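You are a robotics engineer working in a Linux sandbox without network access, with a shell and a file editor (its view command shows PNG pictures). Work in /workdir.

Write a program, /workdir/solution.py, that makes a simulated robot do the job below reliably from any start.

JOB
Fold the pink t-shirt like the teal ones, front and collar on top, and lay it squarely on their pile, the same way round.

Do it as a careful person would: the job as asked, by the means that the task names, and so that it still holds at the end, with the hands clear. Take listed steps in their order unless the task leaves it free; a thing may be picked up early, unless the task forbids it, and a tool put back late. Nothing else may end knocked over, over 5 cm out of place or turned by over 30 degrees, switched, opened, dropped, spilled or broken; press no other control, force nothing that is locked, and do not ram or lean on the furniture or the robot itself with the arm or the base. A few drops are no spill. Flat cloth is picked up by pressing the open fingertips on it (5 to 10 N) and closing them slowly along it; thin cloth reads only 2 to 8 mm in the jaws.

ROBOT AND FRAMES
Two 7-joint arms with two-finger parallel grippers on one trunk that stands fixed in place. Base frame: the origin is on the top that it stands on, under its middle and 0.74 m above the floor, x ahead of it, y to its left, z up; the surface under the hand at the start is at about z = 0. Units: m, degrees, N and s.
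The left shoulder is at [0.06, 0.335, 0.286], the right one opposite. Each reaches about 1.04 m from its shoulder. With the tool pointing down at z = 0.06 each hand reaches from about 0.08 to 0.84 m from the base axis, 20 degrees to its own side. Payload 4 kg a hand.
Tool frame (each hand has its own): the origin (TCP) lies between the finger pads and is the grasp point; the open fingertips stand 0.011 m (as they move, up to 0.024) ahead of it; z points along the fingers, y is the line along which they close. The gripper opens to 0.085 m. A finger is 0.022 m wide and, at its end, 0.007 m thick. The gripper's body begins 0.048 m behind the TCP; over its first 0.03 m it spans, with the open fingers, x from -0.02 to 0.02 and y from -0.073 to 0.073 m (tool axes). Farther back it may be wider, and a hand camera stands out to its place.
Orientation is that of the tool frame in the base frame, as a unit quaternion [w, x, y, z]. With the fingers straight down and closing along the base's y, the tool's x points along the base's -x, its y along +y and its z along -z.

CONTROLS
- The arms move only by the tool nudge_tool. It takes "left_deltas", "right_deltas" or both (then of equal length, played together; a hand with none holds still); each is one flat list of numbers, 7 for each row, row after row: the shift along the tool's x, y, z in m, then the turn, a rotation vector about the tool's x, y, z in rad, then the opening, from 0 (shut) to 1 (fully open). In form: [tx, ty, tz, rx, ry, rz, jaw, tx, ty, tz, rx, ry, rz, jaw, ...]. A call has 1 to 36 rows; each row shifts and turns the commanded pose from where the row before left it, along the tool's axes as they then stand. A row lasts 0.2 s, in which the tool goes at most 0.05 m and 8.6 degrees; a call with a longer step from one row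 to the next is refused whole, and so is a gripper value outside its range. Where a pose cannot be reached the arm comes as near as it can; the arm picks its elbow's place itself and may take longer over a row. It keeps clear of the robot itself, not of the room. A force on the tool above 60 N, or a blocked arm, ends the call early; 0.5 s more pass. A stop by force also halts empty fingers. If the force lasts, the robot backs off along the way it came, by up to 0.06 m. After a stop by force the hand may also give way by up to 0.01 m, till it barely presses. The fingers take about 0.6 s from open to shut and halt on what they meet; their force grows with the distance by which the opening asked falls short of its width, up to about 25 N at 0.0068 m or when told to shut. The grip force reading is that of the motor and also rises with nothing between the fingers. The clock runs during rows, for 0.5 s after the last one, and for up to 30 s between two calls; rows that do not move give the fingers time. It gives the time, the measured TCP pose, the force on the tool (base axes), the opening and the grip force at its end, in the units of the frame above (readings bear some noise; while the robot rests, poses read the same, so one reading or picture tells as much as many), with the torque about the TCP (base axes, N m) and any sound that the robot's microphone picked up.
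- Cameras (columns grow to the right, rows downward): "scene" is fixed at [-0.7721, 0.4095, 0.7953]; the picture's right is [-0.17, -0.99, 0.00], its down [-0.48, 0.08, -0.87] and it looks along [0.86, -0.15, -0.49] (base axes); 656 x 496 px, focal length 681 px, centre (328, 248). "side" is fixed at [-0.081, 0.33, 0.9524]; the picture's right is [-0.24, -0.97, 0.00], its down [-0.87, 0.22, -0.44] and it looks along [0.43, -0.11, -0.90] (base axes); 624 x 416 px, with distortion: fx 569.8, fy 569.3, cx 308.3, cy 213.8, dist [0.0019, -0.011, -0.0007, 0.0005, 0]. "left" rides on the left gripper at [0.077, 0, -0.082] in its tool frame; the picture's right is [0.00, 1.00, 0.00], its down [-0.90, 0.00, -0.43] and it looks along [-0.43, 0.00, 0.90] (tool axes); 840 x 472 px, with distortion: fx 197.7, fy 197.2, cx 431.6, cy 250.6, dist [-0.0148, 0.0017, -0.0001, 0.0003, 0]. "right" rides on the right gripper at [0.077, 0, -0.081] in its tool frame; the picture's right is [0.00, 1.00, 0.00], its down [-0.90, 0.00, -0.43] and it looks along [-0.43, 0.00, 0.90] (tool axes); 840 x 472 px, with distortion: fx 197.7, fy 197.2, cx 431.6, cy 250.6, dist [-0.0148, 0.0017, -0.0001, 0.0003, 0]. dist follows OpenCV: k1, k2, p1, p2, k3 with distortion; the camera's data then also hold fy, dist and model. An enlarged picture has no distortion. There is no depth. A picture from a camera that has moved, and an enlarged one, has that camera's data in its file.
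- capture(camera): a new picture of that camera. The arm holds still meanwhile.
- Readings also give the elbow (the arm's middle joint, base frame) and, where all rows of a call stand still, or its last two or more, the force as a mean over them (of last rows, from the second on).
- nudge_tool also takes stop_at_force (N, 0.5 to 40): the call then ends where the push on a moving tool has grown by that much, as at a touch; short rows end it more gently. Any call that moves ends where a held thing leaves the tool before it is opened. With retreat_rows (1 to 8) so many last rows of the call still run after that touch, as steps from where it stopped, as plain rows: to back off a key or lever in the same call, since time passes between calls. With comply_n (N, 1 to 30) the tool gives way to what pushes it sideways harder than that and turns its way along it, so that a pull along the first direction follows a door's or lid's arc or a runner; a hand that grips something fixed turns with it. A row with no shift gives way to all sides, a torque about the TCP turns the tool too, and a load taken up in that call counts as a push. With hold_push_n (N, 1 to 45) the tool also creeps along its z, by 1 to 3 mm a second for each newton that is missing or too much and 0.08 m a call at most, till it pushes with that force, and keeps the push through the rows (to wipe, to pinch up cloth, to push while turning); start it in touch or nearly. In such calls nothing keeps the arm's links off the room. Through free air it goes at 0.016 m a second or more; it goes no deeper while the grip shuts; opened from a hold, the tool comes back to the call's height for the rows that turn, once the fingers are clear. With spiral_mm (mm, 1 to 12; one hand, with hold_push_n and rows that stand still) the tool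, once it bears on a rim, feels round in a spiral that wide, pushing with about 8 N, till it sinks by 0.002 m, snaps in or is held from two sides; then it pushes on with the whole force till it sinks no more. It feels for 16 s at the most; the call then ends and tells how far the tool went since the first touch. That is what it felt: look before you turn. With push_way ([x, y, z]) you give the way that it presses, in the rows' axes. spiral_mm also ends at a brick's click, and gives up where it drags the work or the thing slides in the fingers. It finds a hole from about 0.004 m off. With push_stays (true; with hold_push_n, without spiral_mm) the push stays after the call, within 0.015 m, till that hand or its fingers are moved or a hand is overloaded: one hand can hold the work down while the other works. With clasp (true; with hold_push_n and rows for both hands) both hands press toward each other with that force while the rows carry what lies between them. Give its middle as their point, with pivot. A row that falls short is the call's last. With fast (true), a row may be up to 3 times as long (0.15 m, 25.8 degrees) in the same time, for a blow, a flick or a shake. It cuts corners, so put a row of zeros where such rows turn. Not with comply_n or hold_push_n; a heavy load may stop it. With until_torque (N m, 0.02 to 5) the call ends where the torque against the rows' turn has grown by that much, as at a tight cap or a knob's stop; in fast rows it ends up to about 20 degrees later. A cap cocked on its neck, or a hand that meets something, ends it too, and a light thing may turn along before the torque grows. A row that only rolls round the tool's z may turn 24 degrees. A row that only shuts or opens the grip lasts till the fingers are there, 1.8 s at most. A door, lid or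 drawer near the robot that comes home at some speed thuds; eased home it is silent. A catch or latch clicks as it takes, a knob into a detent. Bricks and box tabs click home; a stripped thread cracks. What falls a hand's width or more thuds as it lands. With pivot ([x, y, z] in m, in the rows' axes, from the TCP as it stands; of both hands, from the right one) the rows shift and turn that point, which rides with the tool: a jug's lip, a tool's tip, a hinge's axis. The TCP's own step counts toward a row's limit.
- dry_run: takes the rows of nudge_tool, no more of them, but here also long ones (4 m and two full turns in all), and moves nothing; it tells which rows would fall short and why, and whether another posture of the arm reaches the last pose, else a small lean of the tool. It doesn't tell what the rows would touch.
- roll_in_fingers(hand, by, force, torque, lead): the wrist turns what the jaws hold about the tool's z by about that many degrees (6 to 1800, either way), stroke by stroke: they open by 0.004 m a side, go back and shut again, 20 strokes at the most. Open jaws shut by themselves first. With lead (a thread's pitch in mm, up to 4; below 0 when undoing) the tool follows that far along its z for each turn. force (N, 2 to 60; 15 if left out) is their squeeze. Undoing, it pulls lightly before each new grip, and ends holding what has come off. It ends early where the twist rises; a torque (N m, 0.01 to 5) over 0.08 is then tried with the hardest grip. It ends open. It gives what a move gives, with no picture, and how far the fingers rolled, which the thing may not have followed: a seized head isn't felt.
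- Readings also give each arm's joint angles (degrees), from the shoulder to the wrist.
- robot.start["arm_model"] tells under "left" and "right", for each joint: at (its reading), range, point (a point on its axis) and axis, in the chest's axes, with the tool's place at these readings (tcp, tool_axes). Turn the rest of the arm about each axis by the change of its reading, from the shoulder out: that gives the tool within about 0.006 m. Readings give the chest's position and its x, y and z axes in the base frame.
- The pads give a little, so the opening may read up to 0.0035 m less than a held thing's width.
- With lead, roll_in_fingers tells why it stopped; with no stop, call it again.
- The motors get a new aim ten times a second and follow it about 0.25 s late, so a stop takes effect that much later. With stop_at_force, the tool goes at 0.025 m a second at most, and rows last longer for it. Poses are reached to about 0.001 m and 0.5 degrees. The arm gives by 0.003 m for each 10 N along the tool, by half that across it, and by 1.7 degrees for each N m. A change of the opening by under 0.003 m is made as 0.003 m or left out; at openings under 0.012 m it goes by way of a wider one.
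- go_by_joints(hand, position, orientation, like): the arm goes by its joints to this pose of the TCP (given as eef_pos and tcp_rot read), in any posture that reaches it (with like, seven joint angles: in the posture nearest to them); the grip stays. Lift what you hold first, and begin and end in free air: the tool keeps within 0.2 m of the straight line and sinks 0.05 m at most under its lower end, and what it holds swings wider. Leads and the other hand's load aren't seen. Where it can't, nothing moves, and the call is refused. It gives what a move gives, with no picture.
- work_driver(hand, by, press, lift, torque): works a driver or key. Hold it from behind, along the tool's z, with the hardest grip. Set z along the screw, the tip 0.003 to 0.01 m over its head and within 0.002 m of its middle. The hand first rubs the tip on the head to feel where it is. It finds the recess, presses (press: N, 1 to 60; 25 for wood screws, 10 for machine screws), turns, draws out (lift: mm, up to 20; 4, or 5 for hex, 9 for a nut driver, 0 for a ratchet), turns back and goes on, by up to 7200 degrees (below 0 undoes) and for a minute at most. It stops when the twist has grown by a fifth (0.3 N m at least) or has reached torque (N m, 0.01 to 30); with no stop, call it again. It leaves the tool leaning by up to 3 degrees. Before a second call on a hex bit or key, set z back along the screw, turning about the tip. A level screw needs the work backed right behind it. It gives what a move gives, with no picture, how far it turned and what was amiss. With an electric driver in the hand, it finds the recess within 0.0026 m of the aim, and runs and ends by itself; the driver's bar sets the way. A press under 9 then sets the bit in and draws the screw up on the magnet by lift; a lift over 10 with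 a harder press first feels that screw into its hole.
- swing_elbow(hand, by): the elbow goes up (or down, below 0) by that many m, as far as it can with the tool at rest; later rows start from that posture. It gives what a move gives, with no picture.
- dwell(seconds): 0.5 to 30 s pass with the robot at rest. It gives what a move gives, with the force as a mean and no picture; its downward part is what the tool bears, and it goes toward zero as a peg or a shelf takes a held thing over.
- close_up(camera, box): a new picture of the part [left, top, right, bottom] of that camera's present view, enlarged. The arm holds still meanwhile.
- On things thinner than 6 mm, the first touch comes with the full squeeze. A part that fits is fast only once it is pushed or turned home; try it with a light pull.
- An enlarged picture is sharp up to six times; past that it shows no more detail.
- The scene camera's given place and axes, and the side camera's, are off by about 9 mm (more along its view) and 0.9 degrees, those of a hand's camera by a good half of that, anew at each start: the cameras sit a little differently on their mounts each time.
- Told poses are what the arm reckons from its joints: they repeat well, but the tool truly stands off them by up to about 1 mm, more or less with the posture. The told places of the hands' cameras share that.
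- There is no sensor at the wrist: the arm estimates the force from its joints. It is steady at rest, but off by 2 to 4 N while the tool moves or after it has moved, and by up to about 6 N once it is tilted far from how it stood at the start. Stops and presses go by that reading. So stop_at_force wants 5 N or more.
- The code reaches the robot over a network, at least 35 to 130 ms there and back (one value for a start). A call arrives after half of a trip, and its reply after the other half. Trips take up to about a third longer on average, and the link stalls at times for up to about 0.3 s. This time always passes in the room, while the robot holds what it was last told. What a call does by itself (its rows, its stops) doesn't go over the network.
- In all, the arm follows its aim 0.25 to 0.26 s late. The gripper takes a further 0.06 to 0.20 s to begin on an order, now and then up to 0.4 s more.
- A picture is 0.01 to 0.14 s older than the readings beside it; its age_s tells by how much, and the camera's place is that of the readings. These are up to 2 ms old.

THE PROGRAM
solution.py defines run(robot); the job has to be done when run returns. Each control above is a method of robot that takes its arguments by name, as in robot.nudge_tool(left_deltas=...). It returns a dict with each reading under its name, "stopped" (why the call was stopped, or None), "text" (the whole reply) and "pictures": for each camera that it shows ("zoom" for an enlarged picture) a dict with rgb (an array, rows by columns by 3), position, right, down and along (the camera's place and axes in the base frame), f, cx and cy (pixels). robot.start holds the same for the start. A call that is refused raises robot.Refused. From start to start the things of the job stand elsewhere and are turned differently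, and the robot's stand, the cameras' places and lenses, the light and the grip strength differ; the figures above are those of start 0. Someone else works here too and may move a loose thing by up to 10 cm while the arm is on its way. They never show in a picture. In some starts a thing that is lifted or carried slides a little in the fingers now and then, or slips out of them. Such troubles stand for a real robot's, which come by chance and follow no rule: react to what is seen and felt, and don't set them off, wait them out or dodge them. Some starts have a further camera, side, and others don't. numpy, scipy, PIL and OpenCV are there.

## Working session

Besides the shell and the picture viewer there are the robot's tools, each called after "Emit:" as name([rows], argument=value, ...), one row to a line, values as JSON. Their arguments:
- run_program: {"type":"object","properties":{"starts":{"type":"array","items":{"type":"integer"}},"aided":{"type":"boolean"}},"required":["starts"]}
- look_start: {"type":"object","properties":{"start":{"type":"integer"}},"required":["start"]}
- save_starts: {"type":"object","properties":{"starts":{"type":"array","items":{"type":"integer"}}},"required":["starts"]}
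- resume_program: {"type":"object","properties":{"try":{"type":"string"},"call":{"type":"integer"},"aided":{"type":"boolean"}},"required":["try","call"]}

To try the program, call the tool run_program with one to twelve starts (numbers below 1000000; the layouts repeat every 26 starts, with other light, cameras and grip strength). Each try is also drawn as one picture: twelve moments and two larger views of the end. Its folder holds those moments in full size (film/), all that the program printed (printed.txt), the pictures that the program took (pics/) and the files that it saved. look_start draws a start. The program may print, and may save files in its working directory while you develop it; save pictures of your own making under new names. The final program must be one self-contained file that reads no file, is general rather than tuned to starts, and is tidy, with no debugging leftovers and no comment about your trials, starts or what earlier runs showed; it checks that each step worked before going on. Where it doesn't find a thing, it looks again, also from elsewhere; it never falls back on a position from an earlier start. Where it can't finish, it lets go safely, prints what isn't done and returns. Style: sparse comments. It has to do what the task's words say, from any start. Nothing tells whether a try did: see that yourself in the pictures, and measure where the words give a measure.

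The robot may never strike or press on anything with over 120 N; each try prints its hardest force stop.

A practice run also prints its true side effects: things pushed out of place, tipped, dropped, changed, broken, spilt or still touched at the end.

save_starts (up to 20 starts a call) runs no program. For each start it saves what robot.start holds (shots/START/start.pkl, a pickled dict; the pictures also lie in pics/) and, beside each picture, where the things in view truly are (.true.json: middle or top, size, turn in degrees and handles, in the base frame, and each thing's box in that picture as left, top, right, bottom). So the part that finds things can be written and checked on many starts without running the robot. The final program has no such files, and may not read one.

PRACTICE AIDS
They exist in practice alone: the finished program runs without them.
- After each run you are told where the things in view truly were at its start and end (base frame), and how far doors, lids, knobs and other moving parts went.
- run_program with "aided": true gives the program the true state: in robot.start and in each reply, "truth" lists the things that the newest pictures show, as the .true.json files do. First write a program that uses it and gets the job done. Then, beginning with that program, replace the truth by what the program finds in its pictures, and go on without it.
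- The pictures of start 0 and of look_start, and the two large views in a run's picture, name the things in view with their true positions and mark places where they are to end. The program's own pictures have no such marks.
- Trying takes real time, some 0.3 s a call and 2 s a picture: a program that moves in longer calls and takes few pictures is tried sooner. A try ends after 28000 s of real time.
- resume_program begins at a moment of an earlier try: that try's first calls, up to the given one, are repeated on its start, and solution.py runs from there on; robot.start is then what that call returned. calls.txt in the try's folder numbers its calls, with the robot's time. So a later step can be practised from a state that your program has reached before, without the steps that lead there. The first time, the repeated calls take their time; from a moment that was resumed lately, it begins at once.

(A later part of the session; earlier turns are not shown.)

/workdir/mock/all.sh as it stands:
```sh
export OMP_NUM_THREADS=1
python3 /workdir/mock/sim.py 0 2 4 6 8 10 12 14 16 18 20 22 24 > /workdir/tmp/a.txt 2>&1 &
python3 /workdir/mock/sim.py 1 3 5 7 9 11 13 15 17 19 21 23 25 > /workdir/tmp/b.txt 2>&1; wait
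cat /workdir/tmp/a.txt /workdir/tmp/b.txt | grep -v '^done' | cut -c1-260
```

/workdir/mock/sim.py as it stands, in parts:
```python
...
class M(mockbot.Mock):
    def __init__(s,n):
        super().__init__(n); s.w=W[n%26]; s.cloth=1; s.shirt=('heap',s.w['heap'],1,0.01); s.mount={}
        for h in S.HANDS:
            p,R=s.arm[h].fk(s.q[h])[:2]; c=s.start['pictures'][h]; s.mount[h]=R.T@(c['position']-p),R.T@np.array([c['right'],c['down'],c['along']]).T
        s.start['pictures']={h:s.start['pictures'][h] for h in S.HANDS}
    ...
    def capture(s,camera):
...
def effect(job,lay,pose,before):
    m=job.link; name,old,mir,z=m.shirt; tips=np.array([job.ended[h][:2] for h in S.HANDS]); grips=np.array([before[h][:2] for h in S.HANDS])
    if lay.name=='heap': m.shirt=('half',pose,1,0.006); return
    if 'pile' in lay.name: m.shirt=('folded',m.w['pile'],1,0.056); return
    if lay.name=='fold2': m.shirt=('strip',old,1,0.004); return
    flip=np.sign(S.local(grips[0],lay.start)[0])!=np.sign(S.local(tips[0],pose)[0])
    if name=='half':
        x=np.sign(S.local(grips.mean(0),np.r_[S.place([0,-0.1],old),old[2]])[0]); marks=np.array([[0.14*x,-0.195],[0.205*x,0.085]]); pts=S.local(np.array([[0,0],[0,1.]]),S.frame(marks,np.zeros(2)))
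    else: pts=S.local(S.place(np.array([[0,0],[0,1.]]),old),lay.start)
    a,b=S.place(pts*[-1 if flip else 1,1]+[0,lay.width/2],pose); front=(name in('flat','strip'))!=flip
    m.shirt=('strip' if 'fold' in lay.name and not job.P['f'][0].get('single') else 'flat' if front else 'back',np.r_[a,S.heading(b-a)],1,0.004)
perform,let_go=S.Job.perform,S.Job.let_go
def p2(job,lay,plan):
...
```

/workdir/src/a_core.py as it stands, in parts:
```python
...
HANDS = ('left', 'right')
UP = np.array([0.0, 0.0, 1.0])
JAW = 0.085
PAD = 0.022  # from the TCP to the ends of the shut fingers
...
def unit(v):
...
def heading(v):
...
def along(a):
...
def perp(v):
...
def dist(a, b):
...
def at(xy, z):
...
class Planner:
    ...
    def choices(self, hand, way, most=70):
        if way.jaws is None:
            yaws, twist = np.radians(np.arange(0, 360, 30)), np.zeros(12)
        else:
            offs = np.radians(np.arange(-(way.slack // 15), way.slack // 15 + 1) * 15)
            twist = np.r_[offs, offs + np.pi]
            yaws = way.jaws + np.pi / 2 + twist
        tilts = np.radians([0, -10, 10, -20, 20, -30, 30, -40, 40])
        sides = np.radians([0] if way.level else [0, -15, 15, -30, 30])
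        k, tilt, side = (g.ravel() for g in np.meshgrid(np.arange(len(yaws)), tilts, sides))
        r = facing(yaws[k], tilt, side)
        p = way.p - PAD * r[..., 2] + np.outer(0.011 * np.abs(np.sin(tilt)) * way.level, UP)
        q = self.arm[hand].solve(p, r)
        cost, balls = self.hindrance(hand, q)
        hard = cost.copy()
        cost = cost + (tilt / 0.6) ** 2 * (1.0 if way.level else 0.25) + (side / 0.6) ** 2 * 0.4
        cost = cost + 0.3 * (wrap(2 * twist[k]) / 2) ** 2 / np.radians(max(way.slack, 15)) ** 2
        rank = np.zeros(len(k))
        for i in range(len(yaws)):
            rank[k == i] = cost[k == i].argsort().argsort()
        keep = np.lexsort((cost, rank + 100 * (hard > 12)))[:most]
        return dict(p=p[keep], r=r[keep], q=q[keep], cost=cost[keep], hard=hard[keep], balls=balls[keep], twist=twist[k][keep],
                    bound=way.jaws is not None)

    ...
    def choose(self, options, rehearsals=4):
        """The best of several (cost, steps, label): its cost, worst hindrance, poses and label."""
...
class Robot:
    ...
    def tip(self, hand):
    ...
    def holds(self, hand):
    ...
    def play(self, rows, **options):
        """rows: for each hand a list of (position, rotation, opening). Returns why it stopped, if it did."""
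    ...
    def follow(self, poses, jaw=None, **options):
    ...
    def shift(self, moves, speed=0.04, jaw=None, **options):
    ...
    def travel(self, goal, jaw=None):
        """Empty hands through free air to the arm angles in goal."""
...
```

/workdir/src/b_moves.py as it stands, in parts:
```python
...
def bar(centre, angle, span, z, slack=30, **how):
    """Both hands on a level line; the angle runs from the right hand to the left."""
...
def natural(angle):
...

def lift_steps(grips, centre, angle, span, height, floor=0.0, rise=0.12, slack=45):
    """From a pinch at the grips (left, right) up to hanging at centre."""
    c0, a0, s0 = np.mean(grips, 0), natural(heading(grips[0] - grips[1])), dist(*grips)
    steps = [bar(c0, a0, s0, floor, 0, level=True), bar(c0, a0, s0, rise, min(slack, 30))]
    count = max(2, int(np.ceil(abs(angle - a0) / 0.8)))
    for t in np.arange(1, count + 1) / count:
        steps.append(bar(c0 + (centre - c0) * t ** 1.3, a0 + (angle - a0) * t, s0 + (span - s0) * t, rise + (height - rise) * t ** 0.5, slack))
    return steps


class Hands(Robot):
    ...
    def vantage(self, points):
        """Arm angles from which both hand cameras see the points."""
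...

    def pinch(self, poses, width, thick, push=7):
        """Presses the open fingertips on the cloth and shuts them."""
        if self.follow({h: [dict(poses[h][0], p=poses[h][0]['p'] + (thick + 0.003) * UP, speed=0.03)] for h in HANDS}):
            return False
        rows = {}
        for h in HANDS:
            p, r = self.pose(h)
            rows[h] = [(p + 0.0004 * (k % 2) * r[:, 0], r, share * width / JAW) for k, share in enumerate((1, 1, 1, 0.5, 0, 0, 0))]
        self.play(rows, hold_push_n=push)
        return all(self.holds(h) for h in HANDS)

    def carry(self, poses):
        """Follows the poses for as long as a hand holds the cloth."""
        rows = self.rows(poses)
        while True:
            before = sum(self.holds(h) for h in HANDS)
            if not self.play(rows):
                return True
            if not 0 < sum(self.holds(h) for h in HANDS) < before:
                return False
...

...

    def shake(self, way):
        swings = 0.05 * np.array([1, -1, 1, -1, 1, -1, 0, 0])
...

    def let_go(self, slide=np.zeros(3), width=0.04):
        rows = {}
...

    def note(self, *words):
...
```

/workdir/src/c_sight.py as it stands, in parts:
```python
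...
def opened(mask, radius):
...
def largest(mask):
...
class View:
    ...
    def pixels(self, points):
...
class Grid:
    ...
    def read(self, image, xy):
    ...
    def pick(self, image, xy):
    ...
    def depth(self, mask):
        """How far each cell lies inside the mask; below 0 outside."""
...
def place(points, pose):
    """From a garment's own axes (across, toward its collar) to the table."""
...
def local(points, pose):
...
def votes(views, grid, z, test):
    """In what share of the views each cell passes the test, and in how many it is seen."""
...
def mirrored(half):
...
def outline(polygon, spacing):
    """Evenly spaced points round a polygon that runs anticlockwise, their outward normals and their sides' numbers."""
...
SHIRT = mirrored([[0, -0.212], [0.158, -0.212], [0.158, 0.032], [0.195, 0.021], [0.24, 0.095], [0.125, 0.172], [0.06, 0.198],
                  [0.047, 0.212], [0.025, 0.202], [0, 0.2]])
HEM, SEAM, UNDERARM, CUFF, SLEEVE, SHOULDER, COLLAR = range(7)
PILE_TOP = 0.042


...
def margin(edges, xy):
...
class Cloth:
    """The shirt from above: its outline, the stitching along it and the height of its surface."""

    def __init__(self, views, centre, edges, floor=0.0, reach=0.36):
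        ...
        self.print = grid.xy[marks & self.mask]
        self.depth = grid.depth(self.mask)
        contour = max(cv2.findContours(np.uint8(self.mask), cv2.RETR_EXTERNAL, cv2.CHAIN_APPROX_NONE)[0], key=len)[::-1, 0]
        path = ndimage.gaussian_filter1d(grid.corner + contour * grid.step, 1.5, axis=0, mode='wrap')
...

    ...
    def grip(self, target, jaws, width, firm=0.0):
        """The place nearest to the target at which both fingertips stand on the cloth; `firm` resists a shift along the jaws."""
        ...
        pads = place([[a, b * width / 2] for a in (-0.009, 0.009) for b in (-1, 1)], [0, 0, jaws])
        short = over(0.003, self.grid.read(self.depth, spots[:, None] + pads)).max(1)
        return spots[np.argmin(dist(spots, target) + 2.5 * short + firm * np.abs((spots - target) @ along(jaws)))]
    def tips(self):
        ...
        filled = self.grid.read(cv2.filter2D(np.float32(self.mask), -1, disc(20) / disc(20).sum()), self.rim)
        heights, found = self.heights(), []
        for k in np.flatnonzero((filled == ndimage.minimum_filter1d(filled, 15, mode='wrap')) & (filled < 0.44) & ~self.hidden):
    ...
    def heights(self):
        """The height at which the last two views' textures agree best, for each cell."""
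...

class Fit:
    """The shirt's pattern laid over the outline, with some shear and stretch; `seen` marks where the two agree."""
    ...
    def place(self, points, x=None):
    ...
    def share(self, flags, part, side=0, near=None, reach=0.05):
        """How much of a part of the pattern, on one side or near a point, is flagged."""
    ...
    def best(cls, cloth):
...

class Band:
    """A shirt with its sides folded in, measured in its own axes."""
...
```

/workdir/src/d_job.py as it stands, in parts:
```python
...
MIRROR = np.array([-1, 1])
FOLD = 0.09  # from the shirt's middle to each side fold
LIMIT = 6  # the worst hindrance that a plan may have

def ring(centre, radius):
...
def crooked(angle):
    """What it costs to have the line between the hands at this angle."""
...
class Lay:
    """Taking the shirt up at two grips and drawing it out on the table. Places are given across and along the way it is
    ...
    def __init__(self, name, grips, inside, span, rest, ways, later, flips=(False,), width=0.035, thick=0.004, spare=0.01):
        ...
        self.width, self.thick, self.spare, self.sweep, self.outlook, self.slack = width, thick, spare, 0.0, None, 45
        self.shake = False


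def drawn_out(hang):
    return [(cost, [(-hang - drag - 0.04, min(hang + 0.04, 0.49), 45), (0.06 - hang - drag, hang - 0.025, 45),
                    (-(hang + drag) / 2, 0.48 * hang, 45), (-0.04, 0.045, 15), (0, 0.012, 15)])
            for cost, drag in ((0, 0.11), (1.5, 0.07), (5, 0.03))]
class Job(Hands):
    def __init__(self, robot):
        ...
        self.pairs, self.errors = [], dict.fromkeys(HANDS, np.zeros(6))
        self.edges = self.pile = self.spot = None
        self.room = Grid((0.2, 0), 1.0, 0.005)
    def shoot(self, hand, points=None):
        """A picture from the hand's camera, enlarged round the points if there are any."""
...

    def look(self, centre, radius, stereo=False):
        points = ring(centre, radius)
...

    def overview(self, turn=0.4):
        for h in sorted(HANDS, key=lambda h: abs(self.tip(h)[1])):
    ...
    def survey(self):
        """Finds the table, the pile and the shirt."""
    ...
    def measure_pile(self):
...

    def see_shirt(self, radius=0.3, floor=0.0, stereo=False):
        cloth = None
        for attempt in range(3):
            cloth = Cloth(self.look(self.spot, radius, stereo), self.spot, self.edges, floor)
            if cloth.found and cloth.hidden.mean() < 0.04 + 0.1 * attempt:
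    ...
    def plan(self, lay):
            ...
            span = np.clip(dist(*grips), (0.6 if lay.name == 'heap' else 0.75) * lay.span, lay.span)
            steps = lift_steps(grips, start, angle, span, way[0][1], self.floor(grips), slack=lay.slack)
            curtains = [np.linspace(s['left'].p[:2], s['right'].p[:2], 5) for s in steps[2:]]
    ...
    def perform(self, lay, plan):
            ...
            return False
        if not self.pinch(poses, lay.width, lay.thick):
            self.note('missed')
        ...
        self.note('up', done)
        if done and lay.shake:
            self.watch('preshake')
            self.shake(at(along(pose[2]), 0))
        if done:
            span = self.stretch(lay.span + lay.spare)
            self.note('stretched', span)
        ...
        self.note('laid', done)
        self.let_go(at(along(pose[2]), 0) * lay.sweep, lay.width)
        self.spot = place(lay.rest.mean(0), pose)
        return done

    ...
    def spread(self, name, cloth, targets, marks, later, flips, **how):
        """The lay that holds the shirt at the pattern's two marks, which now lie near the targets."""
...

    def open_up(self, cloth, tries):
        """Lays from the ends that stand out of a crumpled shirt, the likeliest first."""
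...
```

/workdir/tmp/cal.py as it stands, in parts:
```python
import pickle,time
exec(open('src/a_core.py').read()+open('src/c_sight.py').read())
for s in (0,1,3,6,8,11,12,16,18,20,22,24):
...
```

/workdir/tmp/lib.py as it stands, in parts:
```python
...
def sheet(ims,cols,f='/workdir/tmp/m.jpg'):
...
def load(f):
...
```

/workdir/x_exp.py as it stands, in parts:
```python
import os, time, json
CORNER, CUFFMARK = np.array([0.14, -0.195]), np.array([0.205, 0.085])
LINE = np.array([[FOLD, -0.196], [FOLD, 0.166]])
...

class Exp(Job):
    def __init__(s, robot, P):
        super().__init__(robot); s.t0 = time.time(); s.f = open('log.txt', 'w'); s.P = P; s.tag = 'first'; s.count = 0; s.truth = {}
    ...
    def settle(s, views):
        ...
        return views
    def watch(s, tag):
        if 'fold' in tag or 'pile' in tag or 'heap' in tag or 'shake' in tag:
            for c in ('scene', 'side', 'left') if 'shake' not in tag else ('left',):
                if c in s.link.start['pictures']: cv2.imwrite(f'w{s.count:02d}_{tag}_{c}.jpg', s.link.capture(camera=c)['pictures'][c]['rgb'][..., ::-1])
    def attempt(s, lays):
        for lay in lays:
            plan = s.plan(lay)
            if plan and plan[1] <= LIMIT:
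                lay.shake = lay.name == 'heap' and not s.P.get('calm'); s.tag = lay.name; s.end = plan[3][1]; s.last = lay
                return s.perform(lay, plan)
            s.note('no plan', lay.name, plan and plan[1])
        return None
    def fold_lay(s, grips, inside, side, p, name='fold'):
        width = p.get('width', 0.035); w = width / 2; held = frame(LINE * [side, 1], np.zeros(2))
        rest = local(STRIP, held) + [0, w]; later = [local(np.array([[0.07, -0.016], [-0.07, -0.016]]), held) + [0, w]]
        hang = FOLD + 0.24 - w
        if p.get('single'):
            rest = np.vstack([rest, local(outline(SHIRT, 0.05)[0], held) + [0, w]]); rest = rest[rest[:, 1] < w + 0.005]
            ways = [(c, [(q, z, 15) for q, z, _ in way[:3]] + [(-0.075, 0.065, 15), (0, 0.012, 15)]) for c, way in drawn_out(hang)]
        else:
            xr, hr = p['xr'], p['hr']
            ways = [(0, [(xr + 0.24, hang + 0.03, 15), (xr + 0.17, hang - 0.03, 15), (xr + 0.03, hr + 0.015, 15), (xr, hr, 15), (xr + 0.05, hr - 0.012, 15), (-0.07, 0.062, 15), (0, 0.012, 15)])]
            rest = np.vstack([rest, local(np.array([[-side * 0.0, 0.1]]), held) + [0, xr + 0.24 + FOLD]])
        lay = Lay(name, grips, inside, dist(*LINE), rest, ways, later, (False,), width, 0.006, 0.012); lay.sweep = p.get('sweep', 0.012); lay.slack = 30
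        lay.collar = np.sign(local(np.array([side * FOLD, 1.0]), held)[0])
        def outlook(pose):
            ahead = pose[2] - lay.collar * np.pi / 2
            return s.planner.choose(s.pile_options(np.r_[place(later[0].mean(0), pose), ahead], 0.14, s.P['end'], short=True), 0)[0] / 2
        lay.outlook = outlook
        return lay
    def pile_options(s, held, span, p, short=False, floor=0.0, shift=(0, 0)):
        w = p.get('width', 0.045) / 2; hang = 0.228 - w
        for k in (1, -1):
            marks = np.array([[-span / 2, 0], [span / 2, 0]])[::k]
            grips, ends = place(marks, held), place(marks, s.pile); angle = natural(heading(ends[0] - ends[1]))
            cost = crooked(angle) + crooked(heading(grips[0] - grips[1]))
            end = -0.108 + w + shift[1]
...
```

View /workdir/tmp/m.jpg

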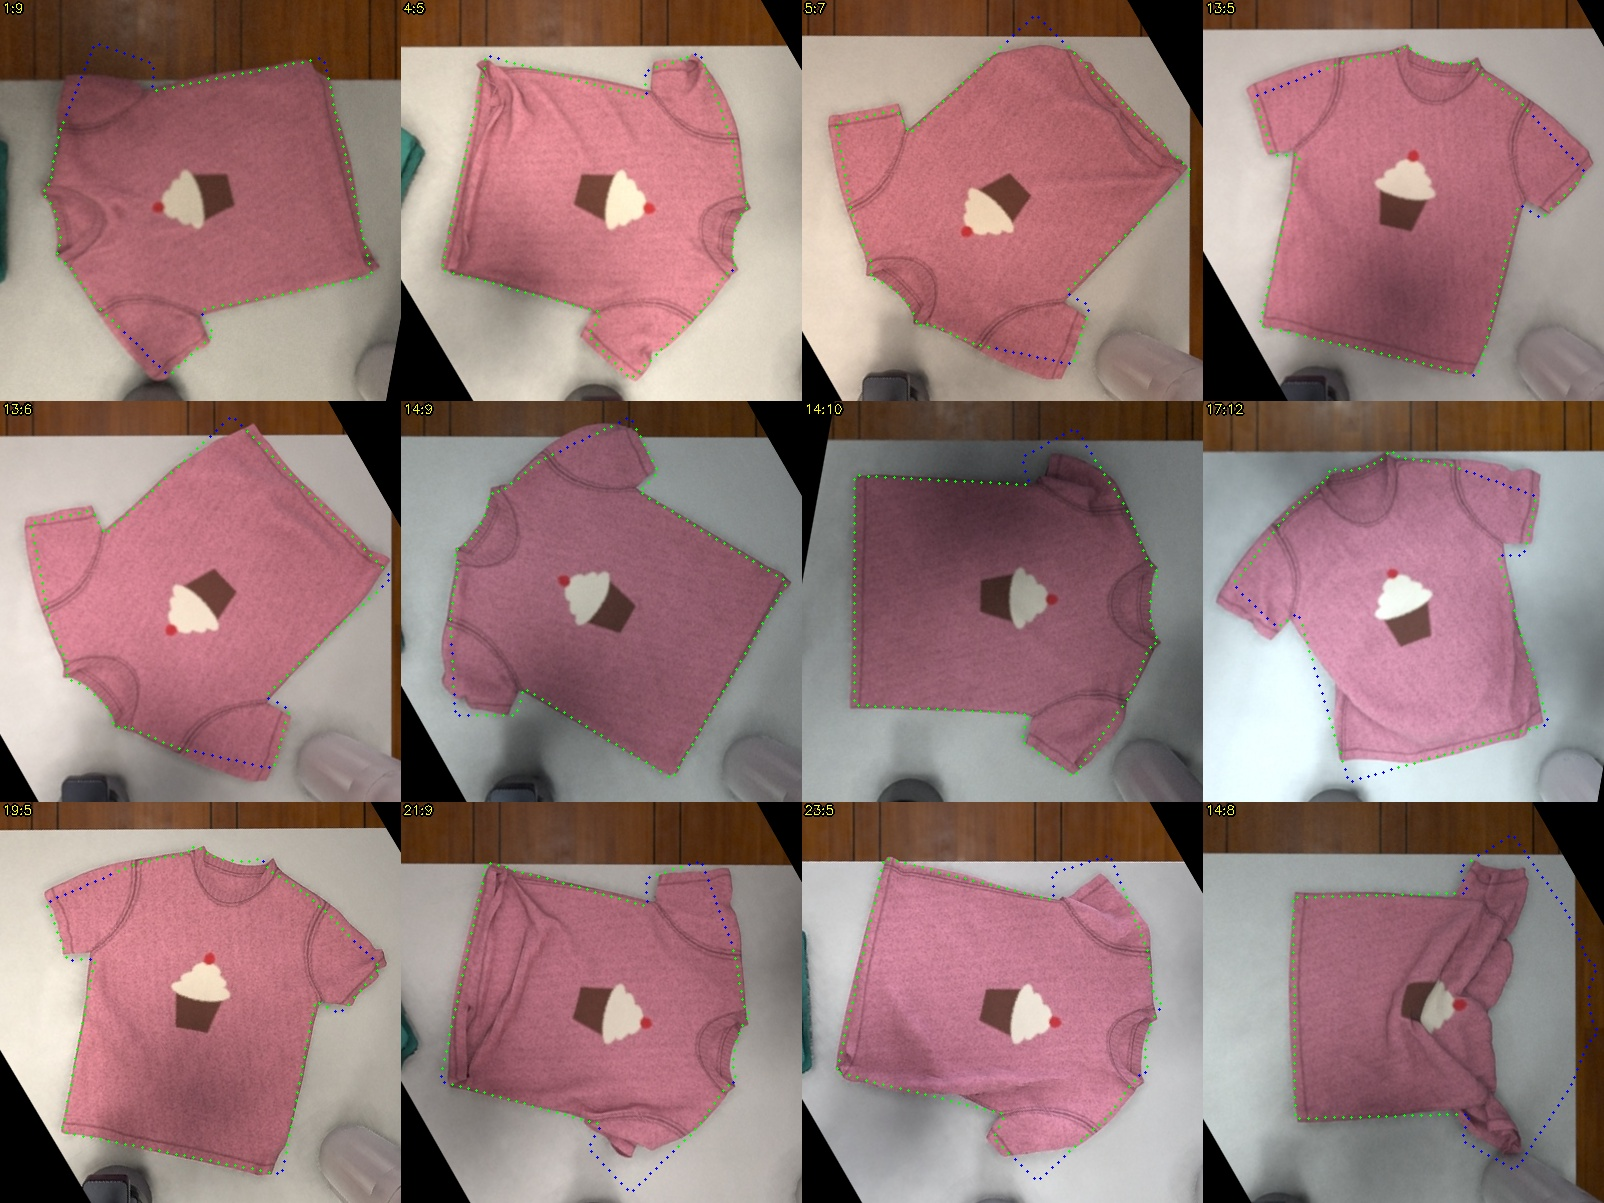

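```bash
cd /workdir; cp -r src tmp/src_013; cp x_exp.py tmp/x_exp_013.py; python3 - <<'E'
import re
def sub(f,a,b,n=1):
    s=open(f).read(); assert a in s,(f,a); open(f,'w').write(s.replace(a,b) if n==0 else s.replace(a,b,n))
def cut(f,a,b,new=''):
    s=open(f).read(); i=s.index(a); j=s.index(b,i) if b else len(s); open(f,'w').write(s[:i]+new+s[j:])
A,B,C,D=('src/a_core.py','src/b_moves.py','src/c_sight.py','src/d_job.py')
sub(A,"[0, -15, 15, -30, 30])","[0, -15, 15, -30, 30, -45, 45])")
sub(A,"[0, -10, 10, -20, 20, -30, 30, -40, 40])","[0, -10, 10, -20, 20, -30, 30, -40, 40, -50, 50][:9 if way.level else 11])")
sub(B,"rise=0.12, slack=45):","rise=0.12, slack=45, first=0):")
sub(B,"bar(c0, a0, s0, floor, 0, level=True)","bar(c0, a0, s0, floor, first, level=True)")
cut(B,"    def pinch(","    def carry(",'''    def pinch(self, poses, width, thick, inward):
        """Presses the open fingertips on the cloth and shuts them; a hand that misses tries again farther in."""
        for attempt in range(3):
            goals = {h: [dict(poses[h][0], p=poses[h][0]['p'] + at(attempt * inward[h], thick + 0.003), speed=0.03)]
                     for h in HANDS if not self.holds(h)}
            if attempt:
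                self.note('again', list(goals))
                self.shift(dict.fromkeys(goals, 0.03 * UP), 0.01, dict.fromkeys(goals, width / JAW))
            if self.follow(goals):
                return False
            rows = {}
            for h in goals:
                p, r = self.pose(h)
                rows[h] = [(p + 0.0004 * (k % 2) * r[:, 0], r, share * width / JAW) for k, share in enumerate((1, 1, 1, 0.5, 0, 0, 0))]
            self.play(rows, hold_push_n=7)
            if all(self.holds(h) for h in HANDS):
                return True
        return False

''')
cut(B,"    def shake(","    def let_go(")
sub(C,"        self.depth = grid.depth(self.mask)\n","        self.footing = np.minimum(grid.depth(self.mask), margin(edges, grid.xy) - 0.004)\n")
sub(C,"self.grid.read(self.depth, spots[:, None] + pads)","self.grid.read(self.footing, spots[:, None] + pads)")
sub(C,"its outline, the stitching along it and the height of its surface.","its outline and the stitching along it.")
cut(C,"        heights, found = self.heights(), []","class Fit:",'''        found = []
        for k in np.flatnonzero((filled == ndimage.minimum_filter1d(filled, 15, mode='wrap')) & (filled < 0.44) & ~self.hidden):
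            inward = unit(self.cells[dist(self.cells, self.rim[k]) < 0.04].mean(0) - self.rim[k])
            stitched = np.mean(np.roll(self.stitched, 6 - k)[:13] > 0.025)
            found.append((self.rim[k] + 0.016 * inward, 0.3 * (0.44 - filled[k]) + 0.06 * min(stitched, 0.35)))
        return found


''')
cut(C,"class Band:",None,'''class Half:
    """The shirt folded across its middle: `pose` is the middle of the crease, `lengths` how far it reaches at the two side folds."""

    def __init__(self, cloth, pose):
        self.cloth, self.good = cloth, False
        for reach in (0.05, 0.015, 0.008):
            rim, normals = local(cloth.rim, pose), local(cloth.normals, [0, 0, pose[2]])
            crease = rim[(normals[:, 1] < -0.85) & (np.abs(np.abs(rim[:, 0]) - 0.095) < 0.05) & (np.abs(rim[:, 1]) < reach)]
            if min((crease[:, 0] > 0).sum(), (crease[:, 0] < 0).sum()) < 10:
                return
            slope, offset = np.polyfit(*crease.T, 1)
            pose = np.r_[place([0, offset], pose), pose[2] + slope]
        cells = local(cloth.grid.xy, pose)
        plain = votes(cloth.views, cloth.grid, 0.008, is_pink)[0] > 0.4
        mark = largest(opened(~plain & (np.abs(cells[..., 0]) < 0.08) & (np.abs(cells[..., 1] - 0.035) < 0.028), 1))
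        if not 150 < mark.sum() < 1000:
            return
        self.pose = np.r_[place([cells[mark, 0].mean() - PRINT[0], 0], pose), pose[2]]
        self.mark = np.percentile(cells[mark, 1], 97)
        rim = local(cloth.rim, self.pose)
        ends = {side: rim[(np.abs(rim[:, 0] - side * FOLD) < 0.022) & (rim[:, 1] > 0.1), 1] for side in (1, -1)}
        if min(len(v) for v in ends.values()):
            self.lengths = {side: np.median(v) for side, v in ends.items()}
            self.good = all(0.18 < v < 0.245 for v in self.lengths.values())
''')
sub(C,"PILE_TOP = 0.042\n","PRINT = np.array([-0.003, -0.017])  # the middle of the print's dark part\nFOLD = 0.09  # from the shirt's middle to each side fold\nPILE_TOP = 0.042\n")
sub(D,"FOLD = 0.09  # from the shirt's middle to each side fold\n","")
sub(D,"LIMIT = 6 ","CORNERS = np.array([[0.144, -0.19], [-0.144, -0.19]])\nWAIST = np.array([[0.146, 0], [-0.146, 0]])\nLIMIT = 6 ")
sub(D,"        self.shake = False\n","        self.inside, self.loose = inside, 15\n")
sub(D,"def drawn_out(hang):","def drawn_out(hang, slack=45):")
sub(D,"min(hang + 0.04, 0.49), 45), (0.06 - hang - drag, hang - 0.025, 45),","min(hang + 0.04, 0.49), slack), (0.06 - hang - drag, hang - 0.025, slack),")
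sub(D,"0.48 * hang, 45)","0.48 * hang, slack)")
cut(D,"    def look(","    def overview(",'''    def look(self, centre, radius):
        points = ring(centre, radius)
        self.travel(self.vantage(points), dict.fromkeys(HANDS, 1.0))
        return self.settle([self.shoot(h, points) for h in HANDS])

''')
sub(D,"radius=0.3, floor=0.0, stereo=False)","radius=0.3, floor=0.0)")
sub(D,"self.look(self.spot, radius, stereo)","self.look(self.spot, radius)")
sub(D,"slack=lay.slack)","slack=lay.slack, first=lay.loose)")
sub(D,"        if not self.pinch(poses, lay.width, lay.thick):","        inward = {h: 0.007 * unit(lay.inside - poses[h][0]['p'][:2]) for h in HANDS}\n        if not self.pinch(poses, lay.width, lay.thick, inward):")
cut(D,"        if done and lay.shake:","        if done:\n            span")
sub(D,"        self.let_go(at(along(pose[2]), 0) * lay.sweep, lay.width)\n","        self.released = np.array([self.tip(h)[:2] for h in HANDS])\n        self.let_go(at(along(pose[2]), 0) * lay.sweep, lay.width)\n")
sub(D,"self.edges = self.pile = self.spot = None","self.edges = self.pile = self.spot = self.ended = None\n        self.released = np.full((2, 2), np.inf)")
cut(D,"    def open_up(",None,'''    def open_up(self, cloth, skip):
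        """Lays from two ends of a crumpled shirt, the likeliest first: far apart, with little cloth across the line between them."""
        tips = [(p, worth - 0.06 * (dist(self.released, p).min() < 0.06)) for p, worth in cloth.tips()
                if self.room.pick(self.edge, p) > 0.008 and self.room.pick(self.tall, p) > 0.03]
        pairs = []
        for (a, first), (b, second) in itertools.combinations(tips, 2):
            across = np.mean((cloth.cells - a) @ perp(b - a) > 0)
            if 0.13 < dist(a, b) < 0.5:
                pairs.append((min(dist(a, b), 0.28) + first + second - 0.7 * min(across, 1 - across) ** 2, a, b))
        pairs.sort(key=lambda pair: -pair[0])
        for _, a, b in pairs[skip:][:4]:
            span = max(0.33, dist(a, b))
            rest = outline(np.array([[-0.16, -0.33], [0.16, -0.33], [span / 2 + 0.02, 0.02], [-span / 2 - 0.02, 0.02]]), 0.05)[0]
            lay = Lay('heap', [a, b], cloth.centre, span, rest, drawn_out(0.38), [CORNERS - [0, 0.11]], (False, True), 0.045, 0.01)
            lay.loose = 30
            yield lay

    def flatten(self, cloth, fit):
        """Lays from the parts of the shirt that lie open."""
        flips, after = (not self.front_up(cloth, fit),), [WAIST]
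        corner = {side: min(fit.share(fit.stitched, HEM, side, CORNERS[0] * [side, 1], 0.1),
                            fit.share(fit.seen, SEAM, side, CORNERS[0] * [side, 1], 0.1)) for side in (1, -1)}
        if fit.cover < 0.38 or fit.score < 0.4:
            return
        if min(corner.values()) > 0.45:
            yield self.spread('hem', cloth, fit.place(SHIRT[1] * [[1, 1], [-1, 1]]), CORNERS, after, flips)
        if min(fit.share(fit.seen, SHOULDER, 1), fit.share(fit.seen, SHOULDER, -1), fit.share(fit.seen, COLLAR)) > 0.6:
            yield self.spread('shoulders', cloth, fit.place([[0.13, 0.17], [-0.13, 0.17]]), [[0.125, 0.15], [-0.125, 0.15]], after, flips)
        for side in sorted(corner, key=lambda side: -corner[side]):
            cells = local(cloth.cells, fit.pose) * [side, 1]
            sleeve = (cells[:, 0] > 0.13) & (cells[:, 1] > -0.01)
            if corner[side] > 0.45 and sleeve.sum() > 50:
                targets = [fit.place(SHIRT[1] * [side, 1]), cloth.cells[sleeve][np.argmax(cells[sleeve] @ [1, 0.3])]]
                if 0.24 < dist(*targets) < 0.35:
                    marks = np.array([[0.14, -0.195], [0.205, 0.085]]) * [side, 1]
                    yield self.spread('side', cloth, targets, marks, after + [CORNERS], flips, spare=0.035)

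    @staticmethod
    def front_up(cloth, fit):
        return (dist(cloth.print, fit.place(PRINT)) < 0.07).sum() > 100

    def lies_flat(self, cloth, fit):
        seams = min(fit.share(fit.seen, SEAM, side, [0.158 * side, -0.04], 0.06) for side in (1, -1))
        return (fit.cover > 0.88 and seams > 0.7 and len(cloth.print) > 330 and fit.share(fit.seen, SHOULDER) > 0.6
                and dist(cloth.print.mean(0), fit.place(PRINT)) < 0.022)

    def halve(self, cloth, fit):
        """The lay that takes the flat shirt up across its middle and tucks the hem half under."""
        targets = fit.place(WAIST + [0, local(cloth.print.mean(0), fit.pose)[1] - PRINT[1] + self.P['crease']])
        grips = [cloth.grip(t, heading(targets[0] - targets[1]) + np.pi / 2, 0.035, 3) for t in targets]
        rest = outline(mirrored([[0, 0], [0.2, 0], *SHIRT[4:6], [0.158, 0.212], [0, 0.212]]), 0.05)[0]
        lines = np.array([[[FOLD, 0.012], [FOLD, 0.2]], [[-FOLD, 0.012], [-FOLD, 0.2]]])
        lay = Lay('half', grips, fit.place([0, 0.1]), dist(*WAIST), [0, 0.0175] - rest, drawn_out(0.2, 15), [0, 0.0175] - lines, spare=0.008)
        lay.slack, lay.loose, lay.sweep = 30, 0, self.P['sweep']
        lay.outlook = lambda pose: self.planner.choose(
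            [(cost, [steps[0], steps[label[0] - 1], steps[-1]], label) for side, line in zip((1, -1), lines)
             for cost, steps, label in self.stackings(place([0, 0.0175] - line, pose), side, 0.212)], 0)[0] / 2
        return lay

    def stackings(self, grips, side, length):
        """Ways to lay the halved shirt, held along one side fold, on the pile: the far flap goes down first, outside
        down; the middle comes back over it and draws the near flap under."""
        P, span = self.P, dist(*grips)
        hang, end = FOLD + 0.24 - P['width'] / 2, FOLD - P['width'] / 2 + P['end']
        way = [(P['land'], hang + 0.03), (P['xr'] + 0.02, P['hr'] + 0.018), (P['xr'], P['hr']), (P['xr'] + 0.05, P['hr'] - 0.012),
               (-0.07, 0.068), (0, 0.02)]
        middle = 0.012 + span / 2 - length / 2
        for k in (1, -1):
            angle = natural(self.pile[2] + np.pi * (k > 0))
            cost = crooked(angle) + crooked(heading(np.subtract(*grips[::k])))
            spots = [place([side * (end + q), middle], self.pile) for q, _ in way]
            steps = lift_steps(grips[::k], spots[0], angle, span, PILE_TOP + way[0][1], rise=0.24, slack=15)
            label = len(steps), np.r_[spots[-1], self.pile[2] - side * np.pi / 2], cost
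            yield cost, steps + [bar(spot, angle, span, PILE_TOP + z, 15, speed=0.025) for spot, (_, z) in zip(spots, way)], label

    def stack(self, half):
        options, width = [], self.P['width']
        for side, length in half.lengths.items():
            grips = place([[side * FOLD, 0.012], [side * FOLD, length - 0.012]], half.pose)
            options += [(cost + 3 * (side != self.P.get('side', side)), steps, label)
                        for cost, steps, label in self.stackings(grips, side, np.mean(list(half.lengths.values())))]
        plan = self.planner.choose(options)
        grips = [plan[2][h][0]['p'][:2] for h in HANDS]
        lay = Lay('pile', grips, place([0, 0.1], half.pose), dist(*grips), np.array([[0, -FOLD]]), None, None, width=width, thick=0.008, spare=0.006)
        lay.span, lay.sweep = dist(*[plan[2][h][-1]['p'] + PAD * plan[2][h][-1]['r'][:, 2] for h in HANDS]), self.P['sweep']
        lay.inside = np.mean(grips, 0)
        return self.perform(lay, plan)

    def attempt(self, lays):
        """Performs the first of the lays that the arms can reach. None if there is none."""
        for lay in lays:
            plan = self.plan(lay)
            if plan and plan[1] <= LIMIT:
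                return self.perform(lay, plan)
            self.note('no plan', lay.name, plan and plan[1])
        return None
''')
sub(D,"        self.spot = place(lay.rest.mean(0), pose)\n","        self.spot, self.ended = place(lay.rest.mean(0), pose), pose\n")
s=open('x_exp.py').read()
head=s[:s.index("    def watch(")]
head=head[:head.index("CORNER, CUFF")]+head[head.index("\nclass Exp"):]
open('x_exp.py','w').write(head+'''    def watch(s, tag):
        if 'half' in tag or 'pile' in tag:
            for c in ('scene', 'side', 'left'):
                if c in s.link.start['pictures']: cv2.imwrite(f'w{s.count:02d}_{tag}_{c}.jpg', s.link.capture(camera=c)['pictures'][c]['rgb'][..., ::-1])
    def perform(s, lay, plan):
        s.tag = lay.name; return super().perform(lay, plan)
    def work(s):
        s.tag = 'start'; cloth = s.see_shirt(0.18); skip = 0
        for k in range(9):
            if cloth is None or time.time() - s.t0 > 2300: return
            fit = Fit.best(cloth); s.note('state', fit.score, fit.cover, fit.stray, fit.x, len(cloth.print))
            if s.lies_flat(cloth, fit) and s.attempt([s.halve(cloth, fit)]) is not None:
                cloth = s.see_shirt(0.25)
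                half = Half(cloth, np.r_[place([0, 0.0175], s.ended), s.ended[2] + np.pi])
                s.note('halved', half.good, *[half.__dict__.get(k) for k in ('pose', 'lengths', 'mark')])
                if not half.good: continue
                s.tag = 'pilelook'; s.measure_pile(); s.stack(half)
                s.spot = s.pile[:2]; cloth = s.see_shirt(0.2, PILE_TOP + 0.012)
                c = local(cloth.cells, s.pile); s.note('final', c.min(0), c.max(0)); return
            if s.attempt(s.flatten(cloth, fit)) is None:
                done = s.attempt(s.open_up(cloth, skip)); skip = 0 if done else (skip + 1) % 3
            if os.path.exists('/workdir/tmp/smoke'): s.see_shirt(); return
            cloth = s.see_shirt()

def E(**k): return dict(dict(crease=0.0, sweep=0.012, width=0.035, end=0.0, land=-0.02, xr=-0.19, hr=0.155), **k)
VARIANTS = {
    0: E(), 1: E(crease=-0.007), 2: E(crease=0.007), 3: E(crease=-0.013), 4: E(land=-0.04), 5: E(crease=0.007, land=0.0),
    7: E(crease=-0.007, xr=-0.17), 9: E(crease=0.003, width=0.028), 10: E(crease=0.003, land=-0.04, xr=-0.21), 11: E(crease=0.0, width=0.045),
    12: E(crease=-0.003, land=-0.03), 16: E(crease=0.005, sweep=0.0, hr=0.14),
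}

def run(robot):
    n = int(os.getcwd().split('start')[-1]); s = Exp(robot, VARIANTS.get(n % 26, E()))
    if not s.survey(): print('no survey'); return
    s.work(); print('done', round(time.time() - s.t0))
''')
E
cat > tmp/mkx.py <<'E'
exec(open('/workdir/tmp/lib.py').read())
W,X=pickle.load(open('/workdir/mock/world.pkl','rb'))
def grab(f,pose_fn):
    d=load(f); c=Cloth(d['V'],d['spot'],d['edges']); pose=pose_fn(c)
    l=np.dstack(np.meshgrid(np.arange(900),np.arange(900)))/1000-0.45; xy=place(l,pose); v=d['V'][0]
    u,w=v.pixels(np.dstack([xy,xy[...,0]*0+0.004])); return cv2.remap(v.rgb,u,w,1), c.grid.read(c.mask,xy)>0.5
X['cuffs']=grab('/workdir/runs/013_start14/k08_heap.pkl',lambda c:np.array([0.30,-0.336,4.712]))
X['cuffsback']=(np.where(((X['cuffs'][0][...,0].astype(int)-X['cuffs'][0][...,1]<30)|(X['cuffs'][0][...,0]<110))[...,None],np.median(X['cuffs'][0][X['cuffs'][1]],0),X['cuffs'][0]).astype(np.uint8),X['cuffs'][1])
im,m=X['flat']; im2,m2=im[::-1].copy(),m[::-1].copy(); top=np.arange(900)[:,None]>=450
X['halved']=(np.where((m&top)[...,None],im,im2),(m|m2)&top)
pickle.dump((W,X),open('/workdir/mock/world.pkl','wb'))
sheet([cv2.resize(X[k][0][...,::-1]*np.uint8(X[k][1])[...,None],(300,300)) for k in X],5)
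E
python3 tmp/mkx.py; python3 - <<'E'
s=open('/workdir/mock/sim.py').read()
i=s.index("    if lay.name=='heap'"); j=s.index("perform,let_go=")
s=s[:i]+'''    if lay.name=='heap': m.shirt=('cuffs' if m.face else 'cuffsback',pose,1,0.006); return
    if 'pile' in lay.name: m.shirt=('folded',m.w['pile'],1,0.056); return
    if lay.name=='half': m.shirt=('halved',np.r_[S.place([0,0.0175],pose),pose[2]+np.pi],1,0.006); return
    flip=np.sign(S.local(grips[0],lay.start)[0])!=np.sign(S.local(tips[0],pose)[0])
    if 'cuffs' in name: old=np.r_[S.place([0,-0.09],old),old[2]]
    pts=S.local(S.place(np.array([[0,0],[0,1.]]),old),lay.start)
    a,b=S.place(pts*[-1 if flip else 1,1]+[0,lay.width/2],pose); front=(name in('flat','cuffs'))!=flip
    m.shirt=('flat' if front else 'back',np.r_[a,S.heading(b-a)],1,0.004)
'''+s[j:]
s=s.replace("s.cloth=1;","s.cloth=1; s.face=int(os.environ.get('FACE',1));")
open('/workdir/mock/sim.py','w').write(s)
E
cat src/[a-d]_*.py x_exp.py > solution.py; time python3 mock/sim.py 1; cut -c1-170 tmp/mk/start1/log.txt
```

```text
[21|2] pile [0.296, 0.292, 3.125] 0.0007351121 21.141 | o [85.0, 85.0] tip [[0.235, 0.334, 0.318], [0.316, 0.169, 0.238]] F [[0, 0, 0], [0, 0, 0]] q3 [0.2, 0.0] None
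[25|2] state 0.276 0.199 0.0 [0.093, -0.083, 0.194, -0.009, -0.012, 0.004] 0 | o [85.0, 85.0] tip [[0.23, 0.095, 0.238], [0.23, -0.156, 0.238]] F [[0, 0, 0], [0, 0, 0]] q
[25|5] heap plan 11.888 5.382 0.544 [0.16, -0.28, 4.189] [[0.235, 0.049], [0.292, -0.084]] 0.33 | o [85.0, 85.0] tip [[0.23, 0.095, 0.238], [0.23, -0.156, 0.238]] F [[0, 
[33|5] pinched | o [4.0, 4.0] tip [[0.235, 0.049, 0.013], [0.292, -0.084, 0.015]] F [[0, 0, 0], [0, 0, 0]] q3 [-3.3, -7.0] None
[37|5] up True | o [4.0, 4.0] tip [[0.319, 0.194, 0.42], [0.491, 0.095, 0.42]] F [[0, 0, 0], [0, 0, 0]] q3 [8.3, -1.5] None
[41|5] stretched 0.34 | o [4.0, 4.0] tip [[0.258, 0.229, 0.42], [0.552, 0.059, 0.42]] F [[0, 0, 0], [0, 0, 0]] q3 [6.4, -1.5] None
[46|5] laid True | o [4.0, 4.0] tip [[0.013, -0.195, 0.012], [0.307, -0.365, 0.012]] F [[0, 0, 0], [0, 0, 0]] q3 [-24.0, 0.1] NoneTraceback (most recent call last):
  File "/workdir/tmp/mkx.py", line 10, in <module>
    X['halved']=(np.where((m&top)[...,None],im,im2),(m|m2)&top)
                           ~^~~~
ValueError: operands could not be broadcast together with shapes (901,901) (900,1) 
Traceback (most recent call last):
  File "/workdir/mock/sim.py", line 47, in <module>
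    d=f'/workdir/tmp/mk/start{n}'; os.system(f'rm -rf {d}; mkdir -p {d}'); os.chdir(d); m=M(n); t=time.time(); S.run(m)
                                                                                                               ~~~~~^^^
  File "/workdir/solution.py", line 1307, in run
    s.work(); print('done', round(time.time() - s.t0))
    ~~~~~~^^
  File "/workdir/solution.py", line 1293, in work
    done = s.attempt(s.open_up(cloth, skip)); skip = 0 if done else (skip + 1) % 3
  File "/workdir/solution.py", line 1251, in attempt
    return self.perform(lay, plan)
           ~~~~~~~~~~~~^^^^^^^^^^^
  File "/workdir/solution.py", line 1278, in perform
    s.tag = lay.name; return super().perform(lay, plan)
                             ~~~~~~~~~~~~~~~^^^^^^^^^^^
  File "/workdir/mock/sim.py", line 41, in p2
    if ok: effect(job,lay,plan[3][1],{h:plan[2][h][0]['p'] for h in S.HANDS})
           ~~~~~~^^^^^^^^^^^^^^^^^^^^^^^^^^^^^^^^^^^^^^^^^^^^^^^^^^^^^^^^^^^^
  File "/workdir/mock/sim.py", line 29, in effect
    m=job.link; name,old,mir,z=m.shirt; tips=np.array([job.ended[h][:2] for h in S.HANDS]); grips=np.array([before[h][:2] for h in S.HANDS])
                                                       ~~~~~~~~~^^^
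IndexError: only integers, slices (`:`), ellipsis (`...`), numpy.newaxis (`None`) and integer or boolean arrays are valid indices

real	0m5.363s
user	0m5.516s
sys	0m0.247s
```

```bash
cd /workdir; sed -i 's/np.arange(900)/np.arange(901)/g' tmp/mkx.py; python3 tmp/mkx.py; sed -i 's/job.ended/job.mock_end/g' mock/sim.py; time bash mock/all.sh
```

```text
0 robot 141 real 15 heap:12/6/0.0 hem:21/14/0.0 half:11/7/0.0 pile:10/0/1.2
2 robot 134 real 16 heap:9/3/0.0 hem:10/5/0.1 half:9/7/0.0 pile:9/2/0.3
4 robot 136 real 16 heap:9/4/0.2 hem:9/4/0.1 half:8/4/0.0 pile:8/0/0.0
6 robot 142 real 16 heap:18/11/0.7 hem:33/24/0.7 half:12/8/0.1 pile:11/0/2.2
8 robot 143 real 15 heap:32/19/1.6 hem:38/29/0.2 half:10/7/0.1 pile:7/1/1.0
10 robot 130 real 16 heap:15/9/0.3 hem:26/19/0.1 half:9/7/0.0 pile:42/2/32.1
12 robot 145 real 14 heap:21/4/5.9 hem:9/3/0.2 half:7/4/0.0 pile:7/1/0.2
14 robot 151 real 14 heap:10/4/0.1 hem:14/8/0.0 half:9/7/0.0 pile:10/3/0.2
16 robot 133 real 15 heap:14/9/0.0 hem:27/21/0.1 half:8/5/0.0 pile:7/1/0.0
18 robot 134 real 15 heap:22/6/1.4 hem:24/17/0.0 half:11/8/0.0 pile:7/0/0.3
20 robot 152 real 16 heap:23/8/2.7 hem:26/19/0.1 half:10/6/0.0 pile:7/1/0.0
22 robot 117 real 17 heap:19/12/0.0 hem:32/24/0.0 half:12/8/0.0 pile:22/1/10.3
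24 robot 140 real 17 heap:9/4/0.1 hem:13/8/0.3 half:9/5/0.0 pile:7/0/0.0
1 robot 141 real 16 heap:12/5/0.5 hem:32/24/0.1 half:10/7/0.0 pile:8/2/0.1
3 robot 153 real 16 heap:17/9/0.7 hem:28/18/1.7 half:8/6/0.0 pile:7/1/0.2
5 robot 156 real 16 heap:9/4/0.3 hem:12/5/0.0 half:7/5/0.0 pile:10/1/0.3
7 robot 144 real 15 heap:10/3/0.1 hem:11/3/1.9 half:6/4/0.0 pile:8/1/1.0
9 robot 146 real 15 heap:19/12/0.6 hem:34/25/0.6 half:11/7/0.1 pile:13/0/1.1
11 robot 136 real 16 heap:24/14/0.9 hem:43/37/0.0 half:9/4/0.4 pile:6/0/0.2
MOCK: short right 0.0019 [ 63.  77. -34.  -3.  31.  91. -76.]
MOCK: short right 0.0001 [ 67.  77. -33. -12.  32.  99. -68.]
MOCK: short right 0.0002 [ 70.  78. -31. -20.  32. 106. -60.]
MOCK: short right 0.0001 [ 73.  78. -29. -28.  33. 113. -52.]
MOCK: short right 0.0001 [ 76.  79. -26. -36.  34. 120. -43.]
MOCK: short right 0.0 [ 78.  80. -22. -44.  35. 128. -34.]
MOCK: short right 0.0 [ 80.  81. -19. -52.  35. 135. -25.]
MOCK: short right 0.0 [ 80.  82. -14. -59.  36. 143. -16.]
MOCK: short right 0.0 [ 80.  82.  -9. -67.  36. 151.  -7.]
13 robot 158 real 15 heap:9/4/0.3 hem:11/5/0.2 half:7/4/0.0 pile:8/0/0.0
15 robot 151 real 15 heap:25/15/0.2 hem:37/29/0.0 half:11/8/0.1 pile:7/0/1.0
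17 robot 151 real 16 heap:9/4/0.1 hem:12/5/0.0 half:9/7/0.0 pile:12/3/0.3
19 robot 155 real 16 heap:13/6/0.6 hem:10/4/0.2 half:7/4/0.0 pile:7/1/0.0
21 robot 129 real 17 heap:9/4/0.2 hem:10/5/0.1 half:6/4/0.0 pile:8/0/1.3
23 robot 129 real 16 heap:9/3/0.1 hem:11/5/0.1 half:7/5/0.0 pile:8/1/0.3
25 robot 141 real 16 heap:9/4/0.4 hem:9/3/0.1 half:8/4/0.0 pile:12/0/5.4
real	3m25.923s
user	6m31.650s
sys	0m12.207s
```

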